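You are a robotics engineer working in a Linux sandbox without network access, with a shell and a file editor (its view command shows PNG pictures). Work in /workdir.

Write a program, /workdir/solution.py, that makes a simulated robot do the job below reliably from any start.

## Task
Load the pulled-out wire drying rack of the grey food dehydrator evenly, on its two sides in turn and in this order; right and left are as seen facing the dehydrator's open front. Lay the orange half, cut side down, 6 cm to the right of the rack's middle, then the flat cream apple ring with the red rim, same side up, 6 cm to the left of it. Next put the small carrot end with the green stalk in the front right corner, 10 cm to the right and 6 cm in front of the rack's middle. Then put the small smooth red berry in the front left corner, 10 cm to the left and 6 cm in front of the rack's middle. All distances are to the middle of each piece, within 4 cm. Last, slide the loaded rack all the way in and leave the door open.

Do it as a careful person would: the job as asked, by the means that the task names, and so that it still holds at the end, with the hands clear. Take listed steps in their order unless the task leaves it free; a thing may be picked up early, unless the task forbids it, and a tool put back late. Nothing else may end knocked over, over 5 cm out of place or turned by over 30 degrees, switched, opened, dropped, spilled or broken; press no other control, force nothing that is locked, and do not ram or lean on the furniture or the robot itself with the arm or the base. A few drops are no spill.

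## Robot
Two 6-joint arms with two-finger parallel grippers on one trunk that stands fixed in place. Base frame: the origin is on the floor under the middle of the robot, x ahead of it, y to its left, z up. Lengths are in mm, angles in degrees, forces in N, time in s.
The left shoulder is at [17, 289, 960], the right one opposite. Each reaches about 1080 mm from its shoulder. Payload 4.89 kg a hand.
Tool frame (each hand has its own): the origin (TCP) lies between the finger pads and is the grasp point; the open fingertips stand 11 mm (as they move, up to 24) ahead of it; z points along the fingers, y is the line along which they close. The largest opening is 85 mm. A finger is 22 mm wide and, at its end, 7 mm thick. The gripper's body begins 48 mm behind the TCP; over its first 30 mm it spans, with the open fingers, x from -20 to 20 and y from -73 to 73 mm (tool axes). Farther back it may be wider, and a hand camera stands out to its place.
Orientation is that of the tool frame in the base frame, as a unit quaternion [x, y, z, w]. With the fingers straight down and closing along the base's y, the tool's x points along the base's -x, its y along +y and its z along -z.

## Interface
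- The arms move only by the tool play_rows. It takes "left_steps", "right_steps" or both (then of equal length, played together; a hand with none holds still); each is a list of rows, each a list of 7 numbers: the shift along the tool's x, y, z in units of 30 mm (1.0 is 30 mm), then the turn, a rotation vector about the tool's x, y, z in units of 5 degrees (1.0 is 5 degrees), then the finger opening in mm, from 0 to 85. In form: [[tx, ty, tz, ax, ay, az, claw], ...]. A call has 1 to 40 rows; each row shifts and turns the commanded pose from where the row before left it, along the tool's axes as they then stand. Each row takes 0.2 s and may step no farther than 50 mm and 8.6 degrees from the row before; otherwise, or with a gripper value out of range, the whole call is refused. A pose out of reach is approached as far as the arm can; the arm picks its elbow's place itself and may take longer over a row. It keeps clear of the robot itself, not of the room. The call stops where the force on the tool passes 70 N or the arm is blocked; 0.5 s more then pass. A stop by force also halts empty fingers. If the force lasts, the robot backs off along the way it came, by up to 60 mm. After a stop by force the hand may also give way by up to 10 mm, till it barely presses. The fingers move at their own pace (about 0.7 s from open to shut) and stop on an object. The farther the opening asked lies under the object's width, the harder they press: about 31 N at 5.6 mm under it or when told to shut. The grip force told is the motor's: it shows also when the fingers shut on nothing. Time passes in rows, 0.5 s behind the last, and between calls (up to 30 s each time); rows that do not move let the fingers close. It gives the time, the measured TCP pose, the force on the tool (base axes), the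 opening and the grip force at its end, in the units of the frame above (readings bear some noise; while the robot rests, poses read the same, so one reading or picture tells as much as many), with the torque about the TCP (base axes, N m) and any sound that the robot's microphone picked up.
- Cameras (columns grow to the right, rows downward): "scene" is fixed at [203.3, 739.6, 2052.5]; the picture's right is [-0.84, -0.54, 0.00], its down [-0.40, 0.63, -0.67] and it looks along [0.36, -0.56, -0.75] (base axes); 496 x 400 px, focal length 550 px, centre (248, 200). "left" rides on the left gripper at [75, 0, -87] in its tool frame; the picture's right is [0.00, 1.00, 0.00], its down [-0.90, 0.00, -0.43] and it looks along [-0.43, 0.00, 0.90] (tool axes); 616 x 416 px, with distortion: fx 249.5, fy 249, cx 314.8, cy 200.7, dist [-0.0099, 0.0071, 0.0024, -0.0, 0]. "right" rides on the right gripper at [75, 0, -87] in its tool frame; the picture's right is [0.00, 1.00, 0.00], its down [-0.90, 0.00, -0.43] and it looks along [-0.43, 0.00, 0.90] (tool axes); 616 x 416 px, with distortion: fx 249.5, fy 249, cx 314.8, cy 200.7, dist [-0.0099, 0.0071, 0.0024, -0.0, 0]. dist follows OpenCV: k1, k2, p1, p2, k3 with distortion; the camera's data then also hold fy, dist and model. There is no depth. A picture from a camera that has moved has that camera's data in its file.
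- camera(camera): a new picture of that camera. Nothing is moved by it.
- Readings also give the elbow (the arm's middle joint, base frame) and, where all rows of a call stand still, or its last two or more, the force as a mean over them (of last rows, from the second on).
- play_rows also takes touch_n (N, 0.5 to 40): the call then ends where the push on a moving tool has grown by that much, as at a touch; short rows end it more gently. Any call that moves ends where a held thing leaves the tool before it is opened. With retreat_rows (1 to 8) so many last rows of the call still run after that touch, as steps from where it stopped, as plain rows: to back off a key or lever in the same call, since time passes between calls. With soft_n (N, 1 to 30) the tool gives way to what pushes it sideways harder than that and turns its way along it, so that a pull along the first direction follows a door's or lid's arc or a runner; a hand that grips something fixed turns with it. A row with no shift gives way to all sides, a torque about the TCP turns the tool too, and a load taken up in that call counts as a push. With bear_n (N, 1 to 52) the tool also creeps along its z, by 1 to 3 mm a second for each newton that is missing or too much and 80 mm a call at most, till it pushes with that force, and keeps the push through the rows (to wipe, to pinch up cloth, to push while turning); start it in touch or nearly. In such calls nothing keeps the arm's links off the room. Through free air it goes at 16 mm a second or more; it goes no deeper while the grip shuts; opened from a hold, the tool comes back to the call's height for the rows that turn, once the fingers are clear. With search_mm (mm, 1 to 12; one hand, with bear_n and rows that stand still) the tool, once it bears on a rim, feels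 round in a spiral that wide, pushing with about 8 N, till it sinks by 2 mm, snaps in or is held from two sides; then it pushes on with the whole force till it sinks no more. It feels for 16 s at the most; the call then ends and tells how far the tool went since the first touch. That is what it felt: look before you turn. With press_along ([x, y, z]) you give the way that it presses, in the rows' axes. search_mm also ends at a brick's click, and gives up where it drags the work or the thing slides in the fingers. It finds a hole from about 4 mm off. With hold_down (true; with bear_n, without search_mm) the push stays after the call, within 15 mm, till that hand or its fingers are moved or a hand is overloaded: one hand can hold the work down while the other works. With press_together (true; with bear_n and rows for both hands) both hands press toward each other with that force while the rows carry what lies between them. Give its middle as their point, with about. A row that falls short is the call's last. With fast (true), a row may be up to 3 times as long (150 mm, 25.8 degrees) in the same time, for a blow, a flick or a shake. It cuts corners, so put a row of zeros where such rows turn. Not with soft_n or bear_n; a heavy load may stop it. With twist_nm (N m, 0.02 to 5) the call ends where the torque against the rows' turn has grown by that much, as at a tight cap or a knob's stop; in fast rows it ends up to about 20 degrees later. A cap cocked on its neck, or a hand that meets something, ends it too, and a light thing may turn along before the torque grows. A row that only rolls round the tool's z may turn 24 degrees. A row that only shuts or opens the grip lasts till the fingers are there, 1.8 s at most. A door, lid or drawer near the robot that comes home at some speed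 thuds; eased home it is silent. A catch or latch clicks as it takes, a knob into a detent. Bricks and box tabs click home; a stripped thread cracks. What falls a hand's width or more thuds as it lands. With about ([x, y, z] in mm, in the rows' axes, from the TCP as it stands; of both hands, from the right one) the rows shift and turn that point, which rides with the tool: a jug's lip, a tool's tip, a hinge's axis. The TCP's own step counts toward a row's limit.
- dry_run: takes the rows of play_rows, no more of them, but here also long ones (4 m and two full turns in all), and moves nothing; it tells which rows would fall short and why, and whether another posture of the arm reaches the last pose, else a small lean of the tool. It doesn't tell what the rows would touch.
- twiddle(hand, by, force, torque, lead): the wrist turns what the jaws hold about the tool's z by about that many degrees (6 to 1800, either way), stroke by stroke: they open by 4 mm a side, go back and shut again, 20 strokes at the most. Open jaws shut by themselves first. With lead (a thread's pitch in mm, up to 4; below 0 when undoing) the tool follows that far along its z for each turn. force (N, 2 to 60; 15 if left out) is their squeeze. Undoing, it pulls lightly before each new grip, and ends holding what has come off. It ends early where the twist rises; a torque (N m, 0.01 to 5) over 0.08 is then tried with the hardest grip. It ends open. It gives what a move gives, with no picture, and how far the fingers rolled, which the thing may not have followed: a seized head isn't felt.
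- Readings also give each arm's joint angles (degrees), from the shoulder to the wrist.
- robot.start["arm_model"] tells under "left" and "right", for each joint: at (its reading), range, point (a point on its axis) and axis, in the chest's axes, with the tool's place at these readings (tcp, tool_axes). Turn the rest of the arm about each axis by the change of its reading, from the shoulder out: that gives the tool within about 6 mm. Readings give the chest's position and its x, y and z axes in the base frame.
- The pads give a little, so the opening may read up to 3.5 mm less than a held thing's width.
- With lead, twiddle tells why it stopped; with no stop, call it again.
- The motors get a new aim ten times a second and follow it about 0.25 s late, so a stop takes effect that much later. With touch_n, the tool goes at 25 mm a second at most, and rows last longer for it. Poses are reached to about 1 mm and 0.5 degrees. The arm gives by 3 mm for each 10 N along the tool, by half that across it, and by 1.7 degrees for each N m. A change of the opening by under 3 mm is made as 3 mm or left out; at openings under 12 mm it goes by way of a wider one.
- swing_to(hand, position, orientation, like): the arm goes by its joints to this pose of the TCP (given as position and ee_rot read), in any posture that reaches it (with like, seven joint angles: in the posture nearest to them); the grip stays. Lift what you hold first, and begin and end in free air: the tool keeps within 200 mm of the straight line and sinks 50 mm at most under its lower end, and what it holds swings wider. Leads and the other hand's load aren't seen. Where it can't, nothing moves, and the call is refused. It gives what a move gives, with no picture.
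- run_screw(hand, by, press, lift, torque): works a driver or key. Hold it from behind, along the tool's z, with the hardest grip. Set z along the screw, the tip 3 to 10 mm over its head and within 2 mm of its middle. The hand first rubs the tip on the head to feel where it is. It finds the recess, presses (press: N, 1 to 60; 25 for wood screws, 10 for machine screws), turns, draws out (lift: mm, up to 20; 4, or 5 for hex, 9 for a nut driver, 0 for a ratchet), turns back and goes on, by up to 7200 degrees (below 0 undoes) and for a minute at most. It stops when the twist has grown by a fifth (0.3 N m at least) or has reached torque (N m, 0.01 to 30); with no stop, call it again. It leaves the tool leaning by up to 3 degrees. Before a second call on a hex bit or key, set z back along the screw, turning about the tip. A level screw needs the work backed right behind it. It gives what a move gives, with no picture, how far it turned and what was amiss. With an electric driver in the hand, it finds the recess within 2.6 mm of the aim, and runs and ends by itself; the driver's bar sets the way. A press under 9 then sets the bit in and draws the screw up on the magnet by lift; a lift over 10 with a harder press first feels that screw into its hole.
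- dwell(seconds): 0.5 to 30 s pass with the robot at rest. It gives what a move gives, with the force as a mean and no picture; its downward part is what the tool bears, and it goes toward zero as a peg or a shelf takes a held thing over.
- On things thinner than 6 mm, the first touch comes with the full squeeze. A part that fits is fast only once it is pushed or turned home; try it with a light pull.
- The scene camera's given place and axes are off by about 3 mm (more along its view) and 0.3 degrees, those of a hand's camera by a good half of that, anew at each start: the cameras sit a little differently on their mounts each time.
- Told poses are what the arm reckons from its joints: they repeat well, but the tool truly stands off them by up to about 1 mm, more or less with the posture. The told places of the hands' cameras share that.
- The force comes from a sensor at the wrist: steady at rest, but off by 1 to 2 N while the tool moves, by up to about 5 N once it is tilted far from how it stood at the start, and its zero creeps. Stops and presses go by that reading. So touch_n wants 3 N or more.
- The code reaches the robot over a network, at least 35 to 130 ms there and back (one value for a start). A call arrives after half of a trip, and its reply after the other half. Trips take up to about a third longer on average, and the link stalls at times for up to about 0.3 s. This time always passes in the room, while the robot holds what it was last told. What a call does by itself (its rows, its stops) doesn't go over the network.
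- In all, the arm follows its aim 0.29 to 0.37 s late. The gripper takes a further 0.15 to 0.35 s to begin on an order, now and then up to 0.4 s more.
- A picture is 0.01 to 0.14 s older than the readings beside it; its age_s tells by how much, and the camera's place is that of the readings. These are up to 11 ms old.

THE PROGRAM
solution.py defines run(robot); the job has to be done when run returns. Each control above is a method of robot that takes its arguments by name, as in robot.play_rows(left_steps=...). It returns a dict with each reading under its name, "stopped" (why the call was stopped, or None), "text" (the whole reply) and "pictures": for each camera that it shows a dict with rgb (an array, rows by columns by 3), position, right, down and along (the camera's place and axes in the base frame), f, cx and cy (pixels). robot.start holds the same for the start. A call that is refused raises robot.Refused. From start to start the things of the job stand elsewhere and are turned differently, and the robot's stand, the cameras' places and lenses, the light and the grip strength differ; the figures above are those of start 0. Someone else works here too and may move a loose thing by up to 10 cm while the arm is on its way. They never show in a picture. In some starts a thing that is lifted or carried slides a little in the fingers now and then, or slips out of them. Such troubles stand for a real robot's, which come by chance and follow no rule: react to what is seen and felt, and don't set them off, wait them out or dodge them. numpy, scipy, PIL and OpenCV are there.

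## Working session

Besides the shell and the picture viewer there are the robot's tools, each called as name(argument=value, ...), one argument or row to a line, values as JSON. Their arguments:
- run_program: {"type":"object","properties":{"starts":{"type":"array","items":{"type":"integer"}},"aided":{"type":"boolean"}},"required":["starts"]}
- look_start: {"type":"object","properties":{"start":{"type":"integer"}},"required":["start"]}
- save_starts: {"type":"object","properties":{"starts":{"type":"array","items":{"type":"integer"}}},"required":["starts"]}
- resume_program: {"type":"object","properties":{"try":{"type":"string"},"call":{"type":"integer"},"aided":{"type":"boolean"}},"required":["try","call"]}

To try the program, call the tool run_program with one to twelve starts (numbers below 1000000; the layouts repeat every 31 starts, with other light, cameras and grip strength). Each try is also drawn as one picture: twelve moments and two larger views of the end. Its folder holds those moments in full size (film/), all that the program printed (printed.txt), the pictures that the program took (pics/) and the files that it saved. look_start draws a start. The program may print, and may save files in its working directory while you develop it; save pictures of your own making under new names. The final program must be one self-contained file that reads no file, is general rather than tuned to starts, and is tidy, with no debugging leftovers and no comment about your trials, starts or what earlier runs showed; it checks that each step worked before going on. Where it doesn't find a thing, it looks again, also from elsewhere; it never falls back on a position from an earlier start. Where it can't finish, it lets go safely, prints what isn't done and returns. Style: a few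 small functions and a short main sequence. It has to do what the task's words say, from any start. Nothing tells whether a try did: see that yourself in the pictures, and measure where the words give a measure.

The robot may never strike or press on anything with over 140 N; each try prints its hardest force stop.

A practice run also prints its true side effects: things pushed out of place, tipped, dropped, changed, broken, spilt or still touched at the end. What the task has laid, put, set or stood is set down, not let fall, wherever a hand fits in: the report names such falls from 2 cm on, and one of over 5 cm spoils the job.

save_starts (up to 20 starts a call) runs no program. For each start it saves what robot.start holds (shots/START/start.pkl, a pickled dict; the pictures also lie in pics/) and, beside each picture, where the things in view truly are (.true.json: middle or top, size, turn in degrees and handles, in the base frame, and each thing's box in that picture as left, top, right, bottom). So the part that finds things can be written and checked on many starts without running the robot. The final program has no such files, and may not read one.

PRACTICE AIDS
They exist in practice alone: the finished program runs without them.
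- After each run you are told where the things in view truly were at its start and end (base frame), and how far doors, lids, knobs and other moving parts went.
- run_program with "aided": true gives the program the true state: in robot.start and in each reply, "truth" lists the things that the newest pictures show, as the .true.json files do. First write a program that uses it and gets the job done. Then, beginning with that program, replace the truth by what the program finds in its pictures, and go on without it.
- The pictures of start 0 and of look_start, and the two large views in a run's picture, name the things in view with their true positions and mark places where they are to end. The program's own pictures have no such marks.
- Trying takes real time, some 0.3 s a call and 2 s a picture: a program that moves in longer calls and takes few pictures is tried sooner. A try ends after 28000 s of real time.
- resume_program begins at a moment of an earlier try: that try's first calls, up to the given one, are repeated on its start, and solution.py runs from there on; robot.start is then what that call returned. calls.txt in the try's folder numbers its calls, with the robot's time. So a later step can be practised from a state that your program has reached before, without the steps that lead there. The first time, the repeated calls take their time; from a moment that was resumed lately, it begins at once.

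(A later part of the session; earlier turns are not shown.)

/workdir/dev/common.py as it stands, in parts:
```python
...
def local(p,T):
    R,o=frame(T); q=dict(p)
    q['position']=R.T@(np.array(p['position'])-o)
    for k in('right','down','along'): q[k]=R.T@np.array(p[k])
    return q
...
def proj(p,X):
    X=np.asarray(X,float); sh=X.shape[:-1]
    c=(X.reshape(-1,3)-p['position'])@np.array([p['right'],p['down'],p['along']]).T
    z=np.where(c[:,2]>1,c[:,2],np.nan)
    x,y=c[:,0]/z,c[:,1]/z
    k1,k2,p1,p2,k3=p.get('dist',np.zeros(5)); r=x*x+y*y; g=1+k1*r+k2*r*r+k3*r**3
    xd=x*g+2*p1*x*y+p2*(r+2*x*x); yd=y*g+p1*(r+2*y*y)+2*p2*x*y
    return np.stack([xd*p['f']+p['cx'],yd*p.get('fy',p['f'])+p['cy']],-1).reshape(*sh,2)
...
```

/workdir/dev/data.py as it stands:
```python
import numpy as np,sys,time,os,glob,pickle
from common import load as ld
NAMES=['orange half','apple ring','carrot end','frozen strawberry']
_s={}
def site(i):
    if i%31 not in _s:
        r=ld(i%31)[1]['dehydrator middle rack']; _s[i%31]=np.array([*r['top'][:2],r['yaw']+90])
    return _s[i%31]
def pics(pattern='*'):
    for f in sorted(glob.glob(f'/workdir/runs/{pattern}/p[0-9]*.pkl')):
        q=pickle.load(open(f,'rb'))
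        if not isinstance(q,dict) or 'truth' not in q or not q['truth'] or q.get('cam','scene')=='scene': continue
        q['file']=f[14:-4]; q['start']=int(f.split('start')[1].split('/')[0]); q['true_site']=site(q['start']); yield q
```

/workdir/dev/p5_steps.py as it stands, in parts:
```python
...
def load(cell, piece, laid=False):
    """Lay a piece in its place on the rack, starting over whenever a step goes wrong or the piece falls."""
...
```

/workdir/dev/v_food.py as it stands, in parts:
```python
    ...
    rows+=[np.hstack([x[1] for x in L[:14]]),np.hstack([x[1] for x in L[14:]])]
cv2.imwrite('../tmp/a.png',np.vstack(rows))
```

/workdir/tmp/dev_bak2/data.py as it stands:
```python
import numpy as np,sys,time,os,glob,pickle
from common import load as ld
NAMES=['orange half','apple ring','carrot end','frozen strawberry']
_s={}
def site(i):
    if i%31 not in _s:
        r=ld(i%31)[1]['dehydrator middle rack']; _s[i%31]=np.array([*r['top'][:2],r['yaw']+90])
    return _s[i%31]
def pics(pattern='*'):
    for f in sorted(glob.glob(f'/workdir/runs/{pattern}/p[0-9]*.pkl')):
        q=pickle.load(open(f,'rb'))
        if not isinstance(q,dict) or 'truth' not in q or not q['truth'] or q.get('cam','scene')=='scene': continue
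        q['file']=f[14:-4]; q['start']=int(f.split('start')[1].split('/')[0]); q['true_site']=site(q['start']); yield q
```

```bash
cd /workdir/runs; grep -n "" 037_start21/log.txt | cut -c1-200 | grep -v "set_\|grip grip\| grip [a-z_]*/\|picture" | sed -n 1,105p
```

```text
4:Site 0.46 [ 496.1 -564.1  -44.6]
5:   8.5 cpu   5 play use_arm/travel l [-688.9  643.  1280.6   38.5   -0.    -0.1] F [-0.4, -0.9, 0.1] grip 85.0 85.1 0.0 
6:  12.1 cpu   5 play aim_came/travel r [-150.    -0.4 1370.4   -0.1   -0.1   10.1] F [0.3, -0.9, 0.4] grip 85.0 85.1 0.0 
8:Site 0.66 [ 500.6 -558.3  -44.9]
9:  14.9 cpu   6 play aim_came/travel r [-190.7  190.6 1257.2    0.     0.    10. ] F [0.9, -1.9, 0.3] grip 85.0 85.1 0.1 
11:          seen berry[ -7.1 463.5 914. ] carrot end[ -17.2 -291.7  914. ] orange half[ -98.2 -325.8  914. ]
12:  20.0 cpu   6 play use_arm/travel r [-113.9 -483.8 1278.7  -42.4    0.2   -0.3] F [1.1, 0.4, -0.7] grip 85.0 85.1 0.0 
13:  24.3 cpu   6 play aim_came/travel l [-176.8  429.2 1227.7    0.    -0.1   20.2] F [-0.4, 0.4, -0.1] grip 85.0 85.1 0.0 
15:          seen apple ring[-78.  380.7 914. ] berry[ -6.7 465.4 914. ]
16:  30.1 cpu   7 play use_arm/travel l [-739.5  685.7 1281.4   49.1    0.1    0.1] F [-0.5, 0.5, -0.6] grip 85.0 85.1 0.0 
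18:  35.7 cpu   7 play reach_fo/travel r [-137.7 -349.2 1025.8   29.8   -0.1   29.9] F [0.8, -1.4, 1.0] grip 85.0 85.1 0.1 
20:          seen orange half[-100.1 -328.6  914. ] carrot end[ -19.8 -295.2  914. ]
21:  39.0 cpu   7 play reach_fo/move r [-116.  -337.3  978.7   30.1   -0.1   29.9] F [1.8, -0.1, 1.4] grip 85.0 85.1 0.0 
23:          seen orange half[ -86.3 -273.8  914. ] carrot end[ -22.2 -296.6  914. ]
24:Trying the orange half again: the orange half is not where it was
26:  42.0 cpu   7 play load/withdr r [-115.8 -338.4  992.7   30.1   -0.1   29.9] F [0.7, -0.3, 0.0] grip 85.0 85.1 0.1 
28:  46.5 cpu   8 play reach_fo/travel r [-115.2 -279.3 1032.3    9.9    0.3   20.1] F [1.4, -1.0, 0.6] grip 85.0 85.1 0.0 
30:          seen orange half[ -84.7 -273.2  914. ] carrot end[ -16.8 -295.6  914. ]
31:  49.8 cpu   8 play reach_fo/move r [ -94.8 -274.5  980.4   10.    -0.1   20.1] F [0.6, -0.5, 0.4] grip 85.0 85.1 0.0 
33:          seen orange half[ -85.1 -272.6  914. ] carrot end[ -15.4 -295.9  914. ]
34:  52.3 cpu   8 play reach_fo/move r [ -83.7 -271.6  947.6   10.    -0.1   20.1] F [0.7, -0.7, 0.7] grip 85.0 85.1 0.1 
35:  54.1 cpu   8 play reach_fo/move r [ -83.5 -272.5  932.7   10.    -0.1   20.1] F [0.3, -0.6, 0.8] grip 85.0 85.1 0.1 
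36:  56.5 cpu   8 play take/reach_ r [ -83.3 -273.1  928.3   10.1    0.    19.8] F [0.2, -0.6, 1.9] grip 85.0 85.1 0.1 stopped in row 9 (right hand): TOUCH
37:  57.6 cpu   8 play reach_fo/move r [ -83.7 -271.6  933.9   10.1    0.    19.8] F [1.9, 0.1, -0.1] grip 85.0 85.1 0.0 
43:  71.3 cpu  11 play put/travel r [  -9.8  -60.1 1073.2    9.6    0.1   20. ] F [1.1, -1.2, -0.9] grip 64.77037037037037 66.4 8.2 
44:  72.9 cpu  11 play load/put r [ -10.4  -60.5 1056.2   10.2    0.1   20.1] F [2.1, -0.6, -0.6] grip 64.77037037037037 66.4 8.3 
45:  75.2 cpu  11 play load/put r [ -10.2  -59.4 1046.3   10.2   -0.1   19.6] F [0.7, -0.1, 1.3] grip 64.77037037037037 66.4 8.3 stopped in row 9 (right hand): TOUCH
49:  82.0 cpu  11 play put/move r [ -40.9  -64.9 1144.5    9.9    0.    20. ] F [0.9, -1.0, -0.2] grip 85.0 85.1 0.1 
51:          seen orange half[ -11.3  -59.8 1026. ] carrot end[ -14.9 -296.6  914. ]
52:  86.8 cpu  12 play use_arm/travel r [-114.8 -483.4 1278.8  -42.4   -0.1   -0.1] F [1.7, -0.1, -0.3] grip 85.0 85.1 0.1 
54:  93.7 cpu  12 play reach_fo/travel l [-154.3  407.6  998.9  -19.8    0.3   55. ] F [0.1, -0.3, 0.4] grip 85.0 85.1 0.1 
56:          seen apple ring[-74.8 380.  914. ] berry[ -5.6 466.  914. ]
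57:  97.0 cpu  13 play reach_fo/move l [-108.3  393.2  967.1  -20.1   -0.    55.2] F [0.6, 0.7, 0.2] grip 85.0 85.1 0.0 
59:          seen apple ring[-74.3 379.8 914. ]
60:  99.5 cpu  13 play reach_fo/move l [-81.3 381.7 947.3 -20.2  -0.3  54.9] F [0.4, 0.3, 0.3] grip 85.0 85.1 0.0 
61: 101.2 cpu  13 play reach_fo/move l [-80.9 382.1 934.  -20.2   0.   55.2] F [0.6, -0.1, 0.0] grip 85.0 85.1 0.1 
62: 103.5 cpu  13 play take/reach_ l [-80.8 381.9 929.2 -19.8   0.2  55. ] F [0.7, -0.1, 1.5] grip 85.0 85.1 0.8 stopped in row 9 (left hand): TOUCH
63: 104.4 cpu  13 play reach_fo/move l [-81.2 382.7 933.3 -19.8   0.2  54.9] F [0.0, 0.1, -0.2] grip 85.0 85.1 0.0 
75: 127.8 cpu  15 play put/travel l [ -39.7  245.  1254.7  -12.5    0.    53.6] F [0.3, 0.4, -0.4] grip 62.64814814814815 61.6 0.1 stopped in row 14 (left hand): the held thing left the tool; the comm
76:Trying the apple ring again: the left arm did not get there: stopped in row 14 (left hand): the held thing left the tool; the commanded pose is now the measured one
80: 133.3 cpu  15 play load/withdr l [ -40.   245.1 1268.4  -12.5    0.    53.6] F [0.4, 0.3, -0.1] grip 85.0 85.1 0.0 
81: 139.1 cpu  15 play use_arm/travel l [-740.1  686.3 1279.8   49.    -0.2   -0. ] F [-0.3, -0.1, -0.3] grip 85.0 85.1 0.1 
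82: 144.1 cpu  15 play aim_came/travel r [-191.4  189.7 1257.4   -0.    -0.3   10.1] F [0.2, -0.5, -0.5] grip 85.0 85.1 0.1 
84:          seen berry[ -7.  464.1 914. ] carrot end[ -18.1 -290.6  914. ] orange half[ -11.5  -57.5 1026. ]
85: 149.2 cpu  16 play use_arm/travel r [-114.4 -483.1 1276.   -42.4    0.5   -0.3] F [1.0, -0.2, -0.6] grip 85.0 85.1 0.1 
86: 153.8 cpu  16 play aim_came/travel l [-177.5  430.6 1225.6    0.1    0.2   19.7] F [-0.3, -0.3, 0.4] grip 85.0 85.1 0.0 
88:          seen berry[ -6.8 465.5 914. ] apple ring[-32.9 272.2 914. ]
90: 165.6 cpu  19 play reach_fo/travel l [-60.4 347.6 999.4 109.9   0.1 -54.9] F [1.0, -0.5, -0.1] grip 85.0 85.1 0.1 
92:          seen apple ring[-31.3 267.  914. ]
93: 169.1 cpu  19 play reach_fo/move l [-42.4 300.9 967.6 109.9   0.  -55. ] F [1.0, 0.0, 0.3] grip 85.0 85.1 0.1 
95:          seen apple ring[-31.6 268.1 914. ]
96: 171.6 cpu  19 play reach_fo/move l [-33.7 274.4 947.9 110.3  -0.5 -55. ] F [1.0, 0.0, 0.3] grip 85.0 85.1 0.0 
97: 173.4 cpu  19 play reach_fo/move l [-34.1 274.4 933.7 109.7   0.1 -55. ] F [0.5, 0.0, 0.3] grip 85.0 85.1 0.0 
98: 175.6 cpu  19 play take/reach_ l [-34.6 274.5 929.1 109.7  -0.  -55. ] F [1.6, -0.6, 1.7] grip 85.0 85.1 0.0 stopped in row 8 (left hand): TOUCH
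99: 176.5 cpu  19 play reach_fo/move l [-33.3 274.7 933.3 109.7   0.1 -55. ] F [0.8, -0.1, 0.4] grip 85.0 85.1 0.0 
111: 197.4 cpu  22 play put/travel l [-127.7  346.8  956.8   97.5    0.1  -46.4] F [0.2, -0.8, 0.0] grip 62.907407407407405 61.9 0.0 stopped in row 6 (left hand): the held thing left the tool; the com
112:Trying the apple ring again: the left arm did not get there: stopped in row 6 (left hand): the held thing left the tool; the commanded pose is now the measured one
116: 202.8 cpu  22 play load/withdr l [-127.6  347.1  970.9   97.7    0.   -46.4] F [0.6, -0.5, -0.3] grip 85.0 84.8 0.0 
117: 211.0 cpu  24 play aim_came/travel l [-177.5  428.9 1225.3   -0.1    0.1   19.9] F [0.2, 0.6, 0.0] grip 85.0 84.8 0.1 
119:          seen berry[ -6.5 465.6 914. ] apple ring[-39.7 273.5 914. ]
121: 222.6 cpu  28 play reach_fo/travel l [-67.6 350.  999.5 110.1   0.1 -54.8] F [1.0, -0.1, 0.0] grip 85.0 84.8 0.1 
123:          seen apple ring[-38.9 269.  914. ]
124: 226.1 cpu  28 play reach_fo/move l [-51.  301.7 967.4 110.    0.1 -55. ] F [1.3, -0.2, 0.3] grip 85.0 84.8 0.0 
126:          seen apple ring[-39.3 270.  914. ]
127: 228.6 cpu  28 play reach_fo/move l [-41.8 276.9 948.2 110.   -0.2 -55.3] F [1.0, -0.1, 0.6] grip 85.0 84.8 0.0 
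128: 230.3 cpu  28 play reach_fo/move l [-41.7 276.7 933.2 110.   -0.2 -55.3] F [1.0, -0.3, 0.0] grip 85.0 84.8 0.1 
129: 232.4 cpu  28 play take/reach_ l [-41.6 276.5 929.2 110.    0.1 -54.9] F [1.2, -0.7, 1.0] grip 85.0 85.1 0.1 stopped in row 8 (left hand): TOUCH
130: 233.3 cpu  28 play reach_fo/move l [-41.6 276.5 933.4 109.9   0.1 -54.9] F [1.2, -0.4, 0.3] grip 85.0 84.8 0.2 
142: 270.4 cpu  31 play put/travel l [ -19.5   58.6 1072.1 -169.9   -0.1  -55. ] F [0.3, 0.9, 0.1] grip 62.38888888888889 62.8 1.7 
143: 272.0 cpu  31 play load/put l [ -18.8   58.7 1056.1 -169.9   -0.1  -55. ] F [0.3, 0.0, -0.4] grip 62.38888888888889 62.8 1.8 
144: 274.1 cpu  31 play load/put l [ -18.8   59.  1047.7 -170.2    0.1  -54.8] F [0.0, 0.9, -0.3] grip 62.38888888888889 62.8 1.8 stopped in row 8 (left hand): TOUCH
148: 280.3 cpu  31 play put/move l [ -63.7   50.3 1092.1 -170.2    0.1  -54.8] F [0.4, 0.4, -0.4] grip 85.0 85.1 0.2 
150:          seen apple ring[ -12.2   56.9 1026. ] orange half[  -5.8  -62.9 1026. ]
151: 286.6 cpu  35 play use_arm/travel l [ -64.4   52.4 1092.7 -169.8    0.   -54.8] F [0.1, 0.1, -0.9] grip 85.0 85.1 0.0 
152:Trying the carrot end again: the left arm did not get there: None
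154: 289.5 cpu  35 play load/withdr l [ -64.7   52.9 1092.7 -169.8    0.   -54.8] F [0.3, 0.4, -1.2] grip 56.0 56.3 0.0 
155: 296.6 cpu  39 play use_arm/travel l [ -15.   240.1 1080.7 -146.9    6.8  -40.1] F [-11.1, -8.3, 2.6] grip 56.0 57.6 0.1 
156:Trying the carrot end again: the left arm did not get there: None
158: 299.6 cpu  39 play load/withdr l [ -15.2  240.4 1080.9 -146.5    7.4  -39.6] F [-3.2, -1.2, -0.3] grip 56.0 58.0 0.1 stopped in row 3 (left hand): TOUCH
159: 316.9 cpu  42 play use_arm/travel l [-737.2  689.8 1281.2   48.6    0.2    0.2] F [-0.5, -0.6, 0.1] grip 56.0 56.3 0.2 
161: 322.0 cpu  42 play reach_fo/travel r [ -17.9 -290.8 1043.6   -9.9   -0.2   -0.3] F [0.5, -0.4, 0.5] grip 56.0 56.3 0.1 
163:          seen carrot end[ -17.2 -295.7  914. ]
164: 325.2 cpu  42 play reach_fo/move r [ -16.8 -295.5  988.5   -9.9    0.3    0.1] F [0.8, -0.4, 0.3] grip 56.0 56.3 0.1 
166:          seen carrot end[ -17.3 -295.7  914. ]
167: 327.7 cpu  43 play reach_fo/move r [ -17.6 -296.1  953.4   -9.9   -0.1    0.3] F [0.6, -0.7, 0.8] grip 56.0 56.3 0.0 
168: 329.5 cpu  43 play reach_fo/move r [ -17.1 -296.2  939.1  -10.3   -0.1   -0.1] F [0.7, -0.8, 0.6] grip 56.0 56.3 0.0 
169: 331.8 cpu  43 play take/reach_ r [ -17.2 -295.7  934.1  -10.3   -0.1   -0.1] F [1.2, 0.0, 1.9] grip 56.0 56.3 0.4 stopped in row 9 (right hand): TOUCH
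170: 333.0 cpu  43 play reach_fo/move r [ -17.3 -295.7  939.9   -9.8   -0.1   -0.1] F [1.1, 0.2, -0.1] grip 56.0 56.3 0.0 
176: 346.6 cpu  45 play put/travel r [ -61.3  -99.7 1078.7   20.    -0.4   -0. ] F [0.4, 0.3, -0.1] grip 25.5 27.5 10.2 
177: 348.2 cpu  45 play load/put r [ -59.8 -100.1 1061.5   20.     0.2    0.1] F [0.9, 0.1, 0.4] grip 25.5 27.5 10.6 
178: 351.7 cpu  45 play load/put r [ -59.6 -100.  1042.4   20.     0.2    0.1] F [0.9, 0.0, 0.4] grip 25.5 27.5 10.1 
179:Trying the carrot end again: the carrot end did not come to rest in the fingers
182: 358.8 cpu  45 play load/withdr r [ -59.7 -100.2 1146.    20.     0.3   -0.3] F [0.7, -0.8, -0.2] grip 25.5 27.5 10.0 
183: 364.9 cpu  49 play put/travel r [ -59.2 -100.7 1079.8   50.2   -0.2   -0.2] F [1.5, 1.0, -0.2] grip 25.5 27.5 10.2 
184: 366.4 cpu  49 play load/put r [ -60.1 -100.  1062.    49.7   -0.1   -0.2] F [1.5, 0.0, -0.1] grip 25.5 27.5 10.3 
185: 370.0 cpu  49 play load/put r [ -59.8 -100.2 1041.1   50.1   -0.1   -0.2] F [0.7, 0.3, 0.4] grip 25.5 27.5 10.6 
186:Trying the carrot end again: the carrot end did not come to rest in the fingers
189: 377.0 cpu  49 play load/withdr r [ -60.   -99.5 1144.8   50.1   -0.2   -0.1] F [1.0, -0.4, -0.4] grip 25.5 27.5 10.4 
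190: 387.8 cpu  52 play put/travel r [ -60.5  -99.8 1079.6 -130.2   -0.1    0.1] F [0.9, 0.0, 0.0] grip 25.5 27.2 9.9 
191: 389.4 cpu  52 play load/put r [ -60.2 -100.1 1061.  -129.9    0.    -0.1] F [1.3, 0.1, -1.0] grip 25.5 27.2 10.2 
192: 392.8 cpu  52 play load/put r [ -60.1 -100.2 1042.3 -129.9    0.    -0.1] F [0.9, 0.1, 0.9] grip 25.5 27.2 9.9 
193:Trying the carrot end again: the carrot end did not come to rest in the fingers
196: 399.8 cpu  52 play load/withdr r [ -60.2 -100.2 1146.1 -129.9    0.    -0.1] F [2.3, 0.4, 0.1] grip 25.5 27.2 9.8 
197: 405.0 cpu  55 play put/travel r [ -62.6  -97.1 1083.8 -137.9    2.5   -1.9] F [-1.3, 15.8, 8.7] grip 25.5 27.2 9.6 
198: 406.3 cpu  55 play load/put r [ -61.6  -97.4 1079.7 -137.6    3.4   -1.8] F [1.3, 1.6, -0.7] grip 25.5 27.2 10.0 stopped in row 3 (right hand): TOUCH
```

View /workdir/runs/037_start21/film.png

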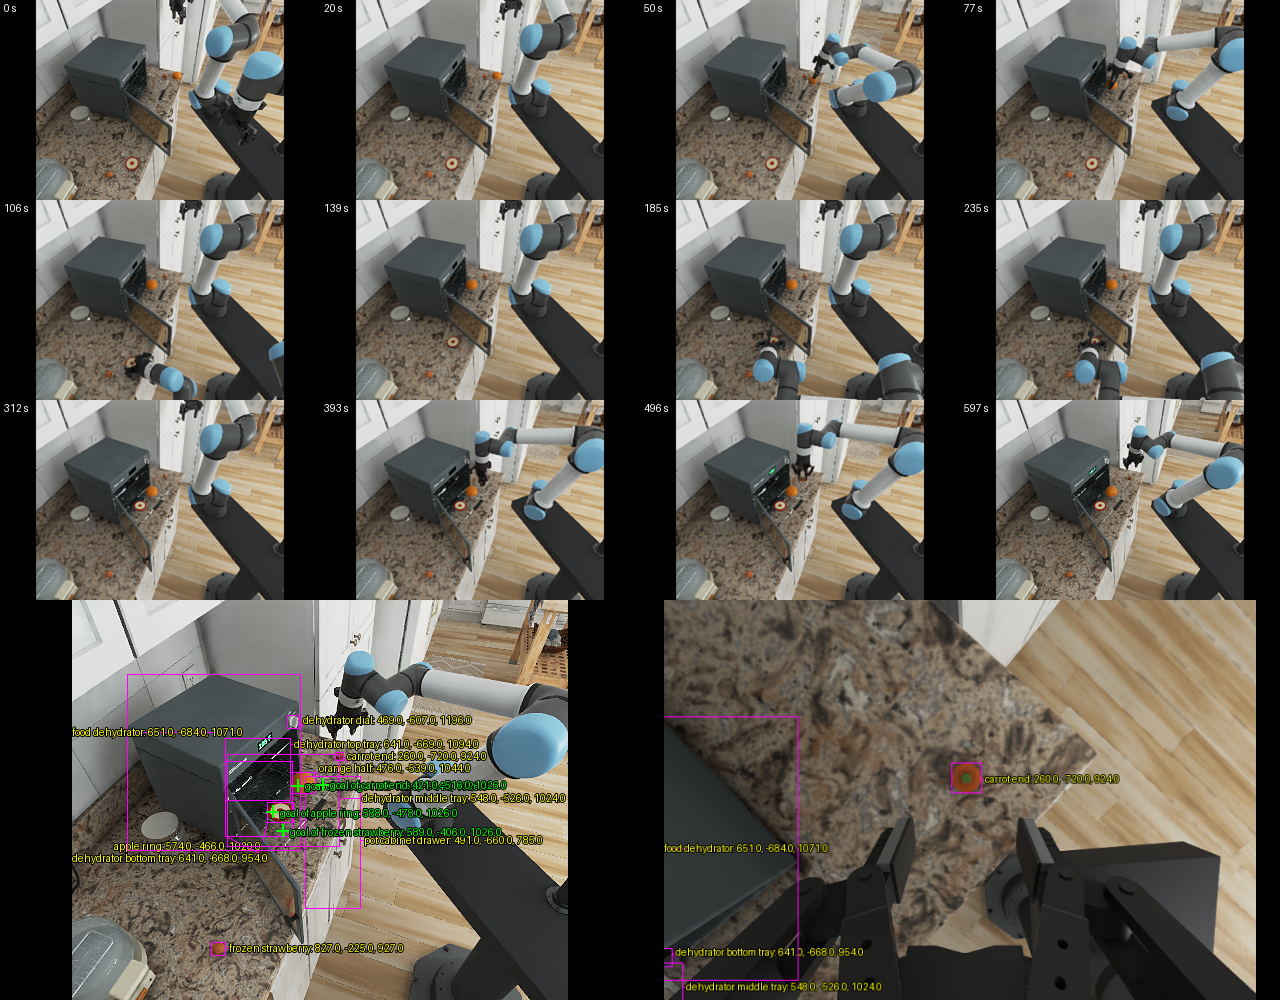

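```bash
cd /workdir/runs; grep -n "" 037_start21/calls.txt | awk '{print}' | sed -n 112,136p | cut -c1-260; python - <<'E'
import pickle,glob,numpy as np
for f in sorted(glob.glob('/workdir/runs/037_start21/p*.pkl'))[13:22]:
    q=pickle.load(open(f,'rb')); r=q['reading']; print(f[-8:],q['tag'],r['t'],r['left_joint angles'])
E
```

```text
112:112 237.9 s play_rows
113:113 239.4 s play_rows
114:114 240.5 s dwell
115:115 242.1 s play_rows
116:116 243.6 s play_rows
117:117 244.7 s dwell
118:118 246.2 s play_rows
119:119 248.0 s play_rows
120:120 249.0 s dwell
121:121 260.5 s play_rows
122:122 269.3 s play_rows
123:123 270.4 s play_rows
124:124 272.0 s play_rows
125:125 274.1 s play_rows
126:126 275.2 s dwell
127:127 276.2 s dwell
128:128 278.2 s play_rows
129:129 280.3 s play_rows
130:130 280.4 s camera
131:131 285.6 s play_rows
132:132 286.6 s play_rows
133:133 288.5 s play_rows
134:134 289.5 s play_rows
135:135 294.5 s play_rows
136:136 296.6 s play_rows
p014.pkl look/search/load/run 144.1 [-23.9, -11.6, 0.0, 79.7, 68.0, 90.0, -19.8]
p015.pkl look/search/load/run 153.8 [30.9, 39.2, 0.0, 31.3, 89.7, 85.5, -13.1]
p016.pkl look/reach_for/take/load 165.6 [26.3, 65.3, 0.0, 25.0, 92.0, 35.1, 92.2]
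p017.pkl look/reach_for/take/load 169.1 [29.6, 69.3, 0.0, 22.9, 98.7, 35.2, 97.9]
p018.pkl look/search/load/run 211.0 [30.9, 38.9, 0.0, 31.9, 90.2, 85.4, -13.2]
p019.pkl look/reach_for/take/load 222.6 [26.1, 63.0, 0.0, 29.5, 94.0, 35.2, 92.1]
p020.pkl look/reach_for/take/load 226.1 [29.4, 66.5, 0.0, 28.6, 101.5, 35.3, 98.0]
p021.pkl look/put/load/run 280.3 [61.7, 59.1, 0.0, 34.6, 145.5, 111.5, -163.8]
p022.pkl look/reach_for/take/load 322.0 [-23.5, -11.2, 0.0, 79.3, 68.5, 90.2, -19.7]
```

```bash
cd /workdir/runs; sed -n '/^def take/,/^def put/p' ../tmp/dev_bak1/p5_steps.py; for d in 027_start{18,29,1,7,21,2,3,4} 037_start{5,6}; do echo "== $d"; grep "load/take \|take/set\|take/" $d/log.txt | grep "^ *[0-9.]* cpu *[0-9]* grip" | awk '{for(i=1;i<=NF;i++) if($i=="grip" && i>6){printf "%.1f>%s:%s  ", $(i+1),$(i+2),$(i+3)}} END{print ""}'; done; sed -n '/berry\|Berry\|BERRY/p' 005_start0/printed.txt | head; grep -h "side eff" -r . --include=*.txt | head -3
```

```text
def take(cell, piece):
    """Grip a piece no harder than it stands, and raise it."""
    pose, side = reach_for(cell, piece), cell.busy
    foot = cell.places.pop(piece)
    for opening in piece.closings:
        if cell.grip[side] - opening < 3:           # the fingers make small steps only from a wider opening
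            cell.set_grip(side, opening + 3.5)
        cell.set_grip(side, opening)
        if cell.grip_force(side) >= piece.squeeze:
            break
    else:
        raise Trouble(f"the fingers missed the {piece.name}")
    rim = foot + 12 * UP + (radius(piece) - 12) * yaw_matrix(range(0, 360, 60))[:, :, 0]
    cell.load = [(*middle, 12) for middle in (rim - pose[:3]) @ tool_axes(pose)]
    move(cell, [shifted(pose, 25 * UP)], 12)


def put(cell, piece, spot):
== 027_start18
67.4>69.1:4.2  64.3>68.0:9.4  67.4>67.3:0.0  64.3>64.8:0.6  61.2>63.4:3.3  58.1>61.6:8.2  28.6>28.4:0.1  25.5>27.7:4.4  30.5>31.0:0.0  30.0>29.9:0.0  29.5>29.9:0.0  29.0>28.8:0.2  28.5>28.8:0.1  28.0>28.4:0.3  27.5>28.4:1.0  27.0>28.1:1.7  
== 027_start29
67.4>68.4:3.4  64.3>66.8:8.4  67.4>67.7:0.5  64.3>66.1:4.0  28.6>28.4:0.0  25.5>27.5:6.0  30.5>30.4:0.0  30.0>30.4:0.0  29.5>29.2:0.1  29.0>29.2:0.1  28.5>28.8:0.2  28.0>28.8:0.4  27.5>28.4:1.4  27.0>28.1:2.0  
== 027_start1
67.4>68.5:3.2  64.3>67.2:7.8  67.4>67.2:0.2  64.3>65.5:3.0  61.2>64.5:6.9  28.6>28.8:0.1  25.5>27.5:4.4  30.5>30.4:0.1  30.0>30.4:0.0  29.5>29.2:0.0  29.0>29.2:0.1  28.5>28.3:0.2  28.0>28.3:0.0  27.5>27.5:0.1  27.0>27.5:0.1  26.5>27.3:1.5  
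== 027_start7
67.4>68.5:3.7  64.3>67.3:7.5  67.4>67.6:0.6  64.3>66.0:3.3  61.2>64.5:9.5  28.6>28.5:0.1  25.5>27.9:6.4  30.5>30.4:0.0  30.0>30.4:0.0  29.5>29.4:1.2  29.0>30.1:0.8  28.5>29.4:1.7  
== 027_start21
67.4>68.4:4.2  64.3>66.4:10.9  67.4>68.4:3.6  64.3>66.4:12.0  67.4>67.1:0.0  64.3>64.8:1.6  61.2>61.6:3.0  58.1>59.9:8.5  67.4>67.1:0.0  64.3>64.4:0.4  61.2>61.6:2.7  58.1>59.9:6.2  28.6>28.4:0.1  25.5>27.5:7.1  30.5>30.4:0.0  30.0>30.4:0.0  29.5>29.2:0.1  29.0>29.2:0.0  28.5>28.4:0.5  28.0>28.8:0.4  27.5>28.1:0.9  27.0>28.1:1.8  
== 027_start2
67.4>68.3:4.3  64.3>66.7:8.6  67.4>67.6:0.2  64.3>66.0:4.8  28.6>28.1:0.0  25.5>27.6:8.1  30.5>30.4:0.0  30.0>30.4:0.1  29.5>29.2:0.1  29.0>29.2:0.0  28.5>28.8:0.9  28.0>28.3:1.8  
== 027_start3
67.4>68.5:3.2  64.3>67.3:9.5  67.4>67.6:0.5  64.3>66.0:4.0  28.6>28.5:0.0  25.5>27.6:6.5  30.5>30.4:0.1  30.0>30.4:0.0  29.5>29.4:1.1  29.0>29.4:0.5  28.5>29.1:1.6  
== 027_start4
67.4>68.4:3.6  64.3>66.9:9.9  67.4>67.5:0.0  64.3>66.0:3.0  61.2>64.5:8.0  28.6>28.4:0.0  25.5>27.9:6.0  30.5>30.4:0.0  30.0>30.4:0.1  29.5>29.7:0.3  29.0>29.7:0.1  28.5>29.3:1.0  28.0>28.8:1.6  
== 037_start5
67.4>68.8:4.2  65.3>67.2:8.9  66.5>66.4:0.0  65.0>65.2:0.1  63.6>64.0:1.6  62.7>64.0:2.8  27.5>27.6:0.6  25.5>27.6:8.1  29.5>29.2:0.1  28.6>28.8:0.8  28.0>28.8:0.5  27.2>27.6:4.3  
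== 037_start6
67.4>68.3:3.3  64.9>66.7:7.6  66.5>66.5:0.0  65.0>66.0:1.3  64.0>65.1:3.4  27.5>27.6:2.0  26.0>27.6:5.4  29.5>29.2:0.2  28.6>28.8:0.9  28.1>28.8:2.3  
== berry left [-110.   -0.   15.] (array([-92., 313., 927.]), 8, [911.0, 944.0])
{Piece(name='orange half', goal=(0, -60), outline=((36, 0), (34.5, 10), (30, 20), (22, 28.5), (10, 34.6)), opening=85, gap=1.0, stiff=1.0): (array([ 159.,  -60., 1044.]), 0, [1026.0, 1062.0]), Piece(name='apple ring', goal=(0, 60), outline=((33.3, 0), (33.3, 6)), opening=85, gap=0.5, stiff=3.0): (array([ 159.,   60., 1029.]), 2, [1025.0, 1033.0]), Piece(name='carrot end', goal=(-60, -100), outline=((14, 0), (13, 14), (4, 20)), opening=56, gap=2.0, stiff=1.0): (array([ 111., -101., 1036.]), 0, [1026.0, 1046.0]), Piece(name='berry', goal=(-60, 100), outline=((6, 0), (12.5, 6), (14.5, 14), (12.5, 22), (6, 27)), opening=56, gap=3.0, stiff=1.0): (array([ 110.,  100., 1039.]), 7, [1023.0, 1056.0])}
```

```bash
cd /workdir/dev; cat > v_berry.py <<'E'
from data import *
import cv2
from common import proj
L=[]
for pat in sys.argv[2:]:
  for q in pics(pat):
    p=q['pic']
    for t in q['truth']:
        if t['name']==sys.argv[1]:
            c=np.array(t['centre'],float); d=np.linalg.norm(c-p['position']); uv=proj(p,c)
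            if d>270 or not np.isfinite(uv).all() or np.hypot(*(uv-[315,200]))>120: continue
            h=(25 if 'straw' in t['name'] else 45)*250/((c-p['position'])@p['along']); n=110
            M=np.array([[-h/n,0,uv[0]+h],[0,-h/n,uv[1]+h]]); im=cv2.warpAffine(p['rgb'],M,(2*n,2*n),flags=cv2.INTER_CUBIC|cv2.WARP_INVERSE_MAP)[...,::-1].copy()
            cv2.circle(im,(n,n),int(n*14/25) if 'straw' in t['name'] else int(n*33.5/45),(255,255,0),1)
            cv2.putText(im,q['file']+' '+q['tag'][5:10],(1,10),0,.4,(0,255,0)); L.append(im); print(q['file'],{k:v for k,v in t.items() if k not in('name','box')})
while len(L)%6: L.append(L[0]*0)
cv2.imwrite('../tmp/a.png',np.vstack([np.hstack(L[k:k+6]) for k in range(0,len(L),6)]))
E
python v_berry.py "frozen strawberry" 037_start0 037_start5 037_start6 005_start0 | cut -c1-220; ls ../runs/00[6-8]_start0; grep -h "set_\|grip" ../runs/00[5-8]_start0/printed.txt | grep " l \|left" | tail -30 | cut -c1-200
```

```text
037_start0/p017 {'centre': [658.0, 323.0, 927.0], 'size': [28.0, 30.0, 28.0], 'yaw': 92.0, 'tilt': 8, 'foot_top_z': [911.0, 944.0]}
037_start0/p018 {'centre': [658.0, 323.0, 927.0], 'size': [28.0, 30.0, 28.0], 'yaw': 92.0, 'tilt': 8, 'foot_top_z': [911.0, 944.0]}
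037_start0/p019 {'centre': [689.0, 110.0, 1039.0], 'size': [28.0, 30.0, 28.0], 'yaw': 44.0, 'tilt': 8, 'foot_top_z': [1023.0, 1056.0]}
037_start5/p016 {'centre': [676.0, 560.0, 927.0], 'size': [28.0, 30.0, 28.0], 'yaw': -110.0, 'tilt': 8, 'foot_top_z': [911.0, 944.0]}
037_start5/p017 {'centre': [676.0, 560.0, 927.0], 'size': [28.0, 30.0, 28.0], 'yaw': -110.0, 'tilt': 8, 'foot_top_z': [911.0, 944.0]}
037_start5/p018 {'centre': [741.0, 159.0, 1039.0], 'size': [28.0, 30.0, 28.0], 'yaw': -110.0, 'tilt': 8, 'foot_top_z': [1023.0, 1056.0]}
037_start6/p010 {'centre': [683.0, 223.0, 927.0], 'size': [28.0, 30.0, 28.0], 'yaw': -83.0, 'tilt': 8, 'foot_top_z': [911.0, 944.0]}
037_start6/p011 {'centre': [683.0, 223.0, 927.0], 'size': [28.0, 30.0, 28.0], 'yaw': -83.0, 'tilt': 8, 'foot_top_z': [911.0, 944.0]}
037_start6/p016 {'centre': [683.0, 223.0, 927.0], 'size': [28.0, 30.0, 28.0], 'yaw': -83.0, 'tilt': 8, 'foot_top_z': [911.0, 944.0]}
037_start6/p017 {'centre': [683.0, 223.0, 927.0], 'size': [28.0, 30.0, 28.0], 'yaw': -83.0, 'tilt': 8, 'foot_top_z': [911.0, 944.0]}
037_start6/p018 {'centre': [690.0, 11.0, 1039.0], 'size': [28.0, 30.0, 28.0], 'yaw': -40.0, 'tilt': 8, 'foot_top_z': [1023.0, 1056.0]}
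005_start0/p012 {'centre': [658.0, 323.0, 927.0], 'size': [28.0, 30.0, 28.0], 'yaw': 92.0, 'tilt': 8, 'foot_top_z': [911.0, 944.0]}
005_start0/p013 {'centre': [658.0, 323.0, 927.0], 'size': [28.0, 30.0, 28.0], 'yaw': 92.0, 'tilt': 8, 'foot_top_z': [911.0, 944.0]}
005_start0/p016 {'centre': [658.0, 323.0, 927.0], 'size': [28.0, 30.0, 28.0], 'yaw': 92.0, 'tilt': 8, 'foot_top_z': [911.0, 944.0]}
005_start0/p028 {'centre': [658.0, 323.0, 927.0], 'size': [28.0, 30.0, 28.0], 'yaw': 92.0, 'tilt': 8, 'foot_top_z': [911.0, 944.0]}
005_start0/p029 {'centre': [658.0, 323.0, 927.0], 'size': [28.0, 30.0, 28.0], 'yaw': 92.0, 'tilt': 8, 'foot_top_z': [911.0, 944.0]}
005_start0/p030 {'centre': [658.0, 323.0, 927.0], 'size': [28.0, 30.0, 28.0], 'yaw': 92.0, 'tilt': 8, 'foot_top_z': [911.0, 944.0]}
005_start0/p031 {'centre': [657.0, 323.0, 928.0], 'size': [28.0, 30.0, 28.0], 'yaw': 91.0, 'tilt': 8, 'foot_top_z': [911.0, 944.0]}
005_start0/p032 {'centre': [665.0, 345.0, 1028.0], 'size': [28.0, 30.0, 28.0], 'yaw': 91.0, 'tilt': 8, 'foot_top_z': [1012.0, 1045.0]}
005_start0/p033 {'centre': [668.0, 116.0, 1140.0], 'size': [28.0, 30.0, 28.0], 'yaw': -179.0, 'tilt': 8, 'foot_top_z': [1123.0, 1157.0]}
005_start0/p034 {'centre': [690.0, 109.0, 1039.0], 'size': [28.0, 30.0, 28.0], 'yaw': -179.0, 'tilt': 8, 'foot_top_z': [1023.0, 1056.0]}
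005_start0/p035 {'centre': [690.0, 110.0, 1039.0], 'size': [28.0, 30.0, 28.0], 'yaw': -179.0, 'tilt': 7, 'foot_top_z': [1023.0, 1056.0]}
005_start0/p036 {'centre': [690.0, 110.0, 1039.0], 'size': [28.0, 30.0, 28.0], 'yaw': -179.0, 'tilt': 7, 'foot_top_z': [1023.0, 1056.0]}
../runs/006_start0:
calls.txt
film
film.png
printed.txt
solution.py

../runs/007_start0:
calls.txt
film
film.png
printed.txt
solution.py

../runs/008_start0:
calls.txt
film
film.png
printed.txt
solution.py
```

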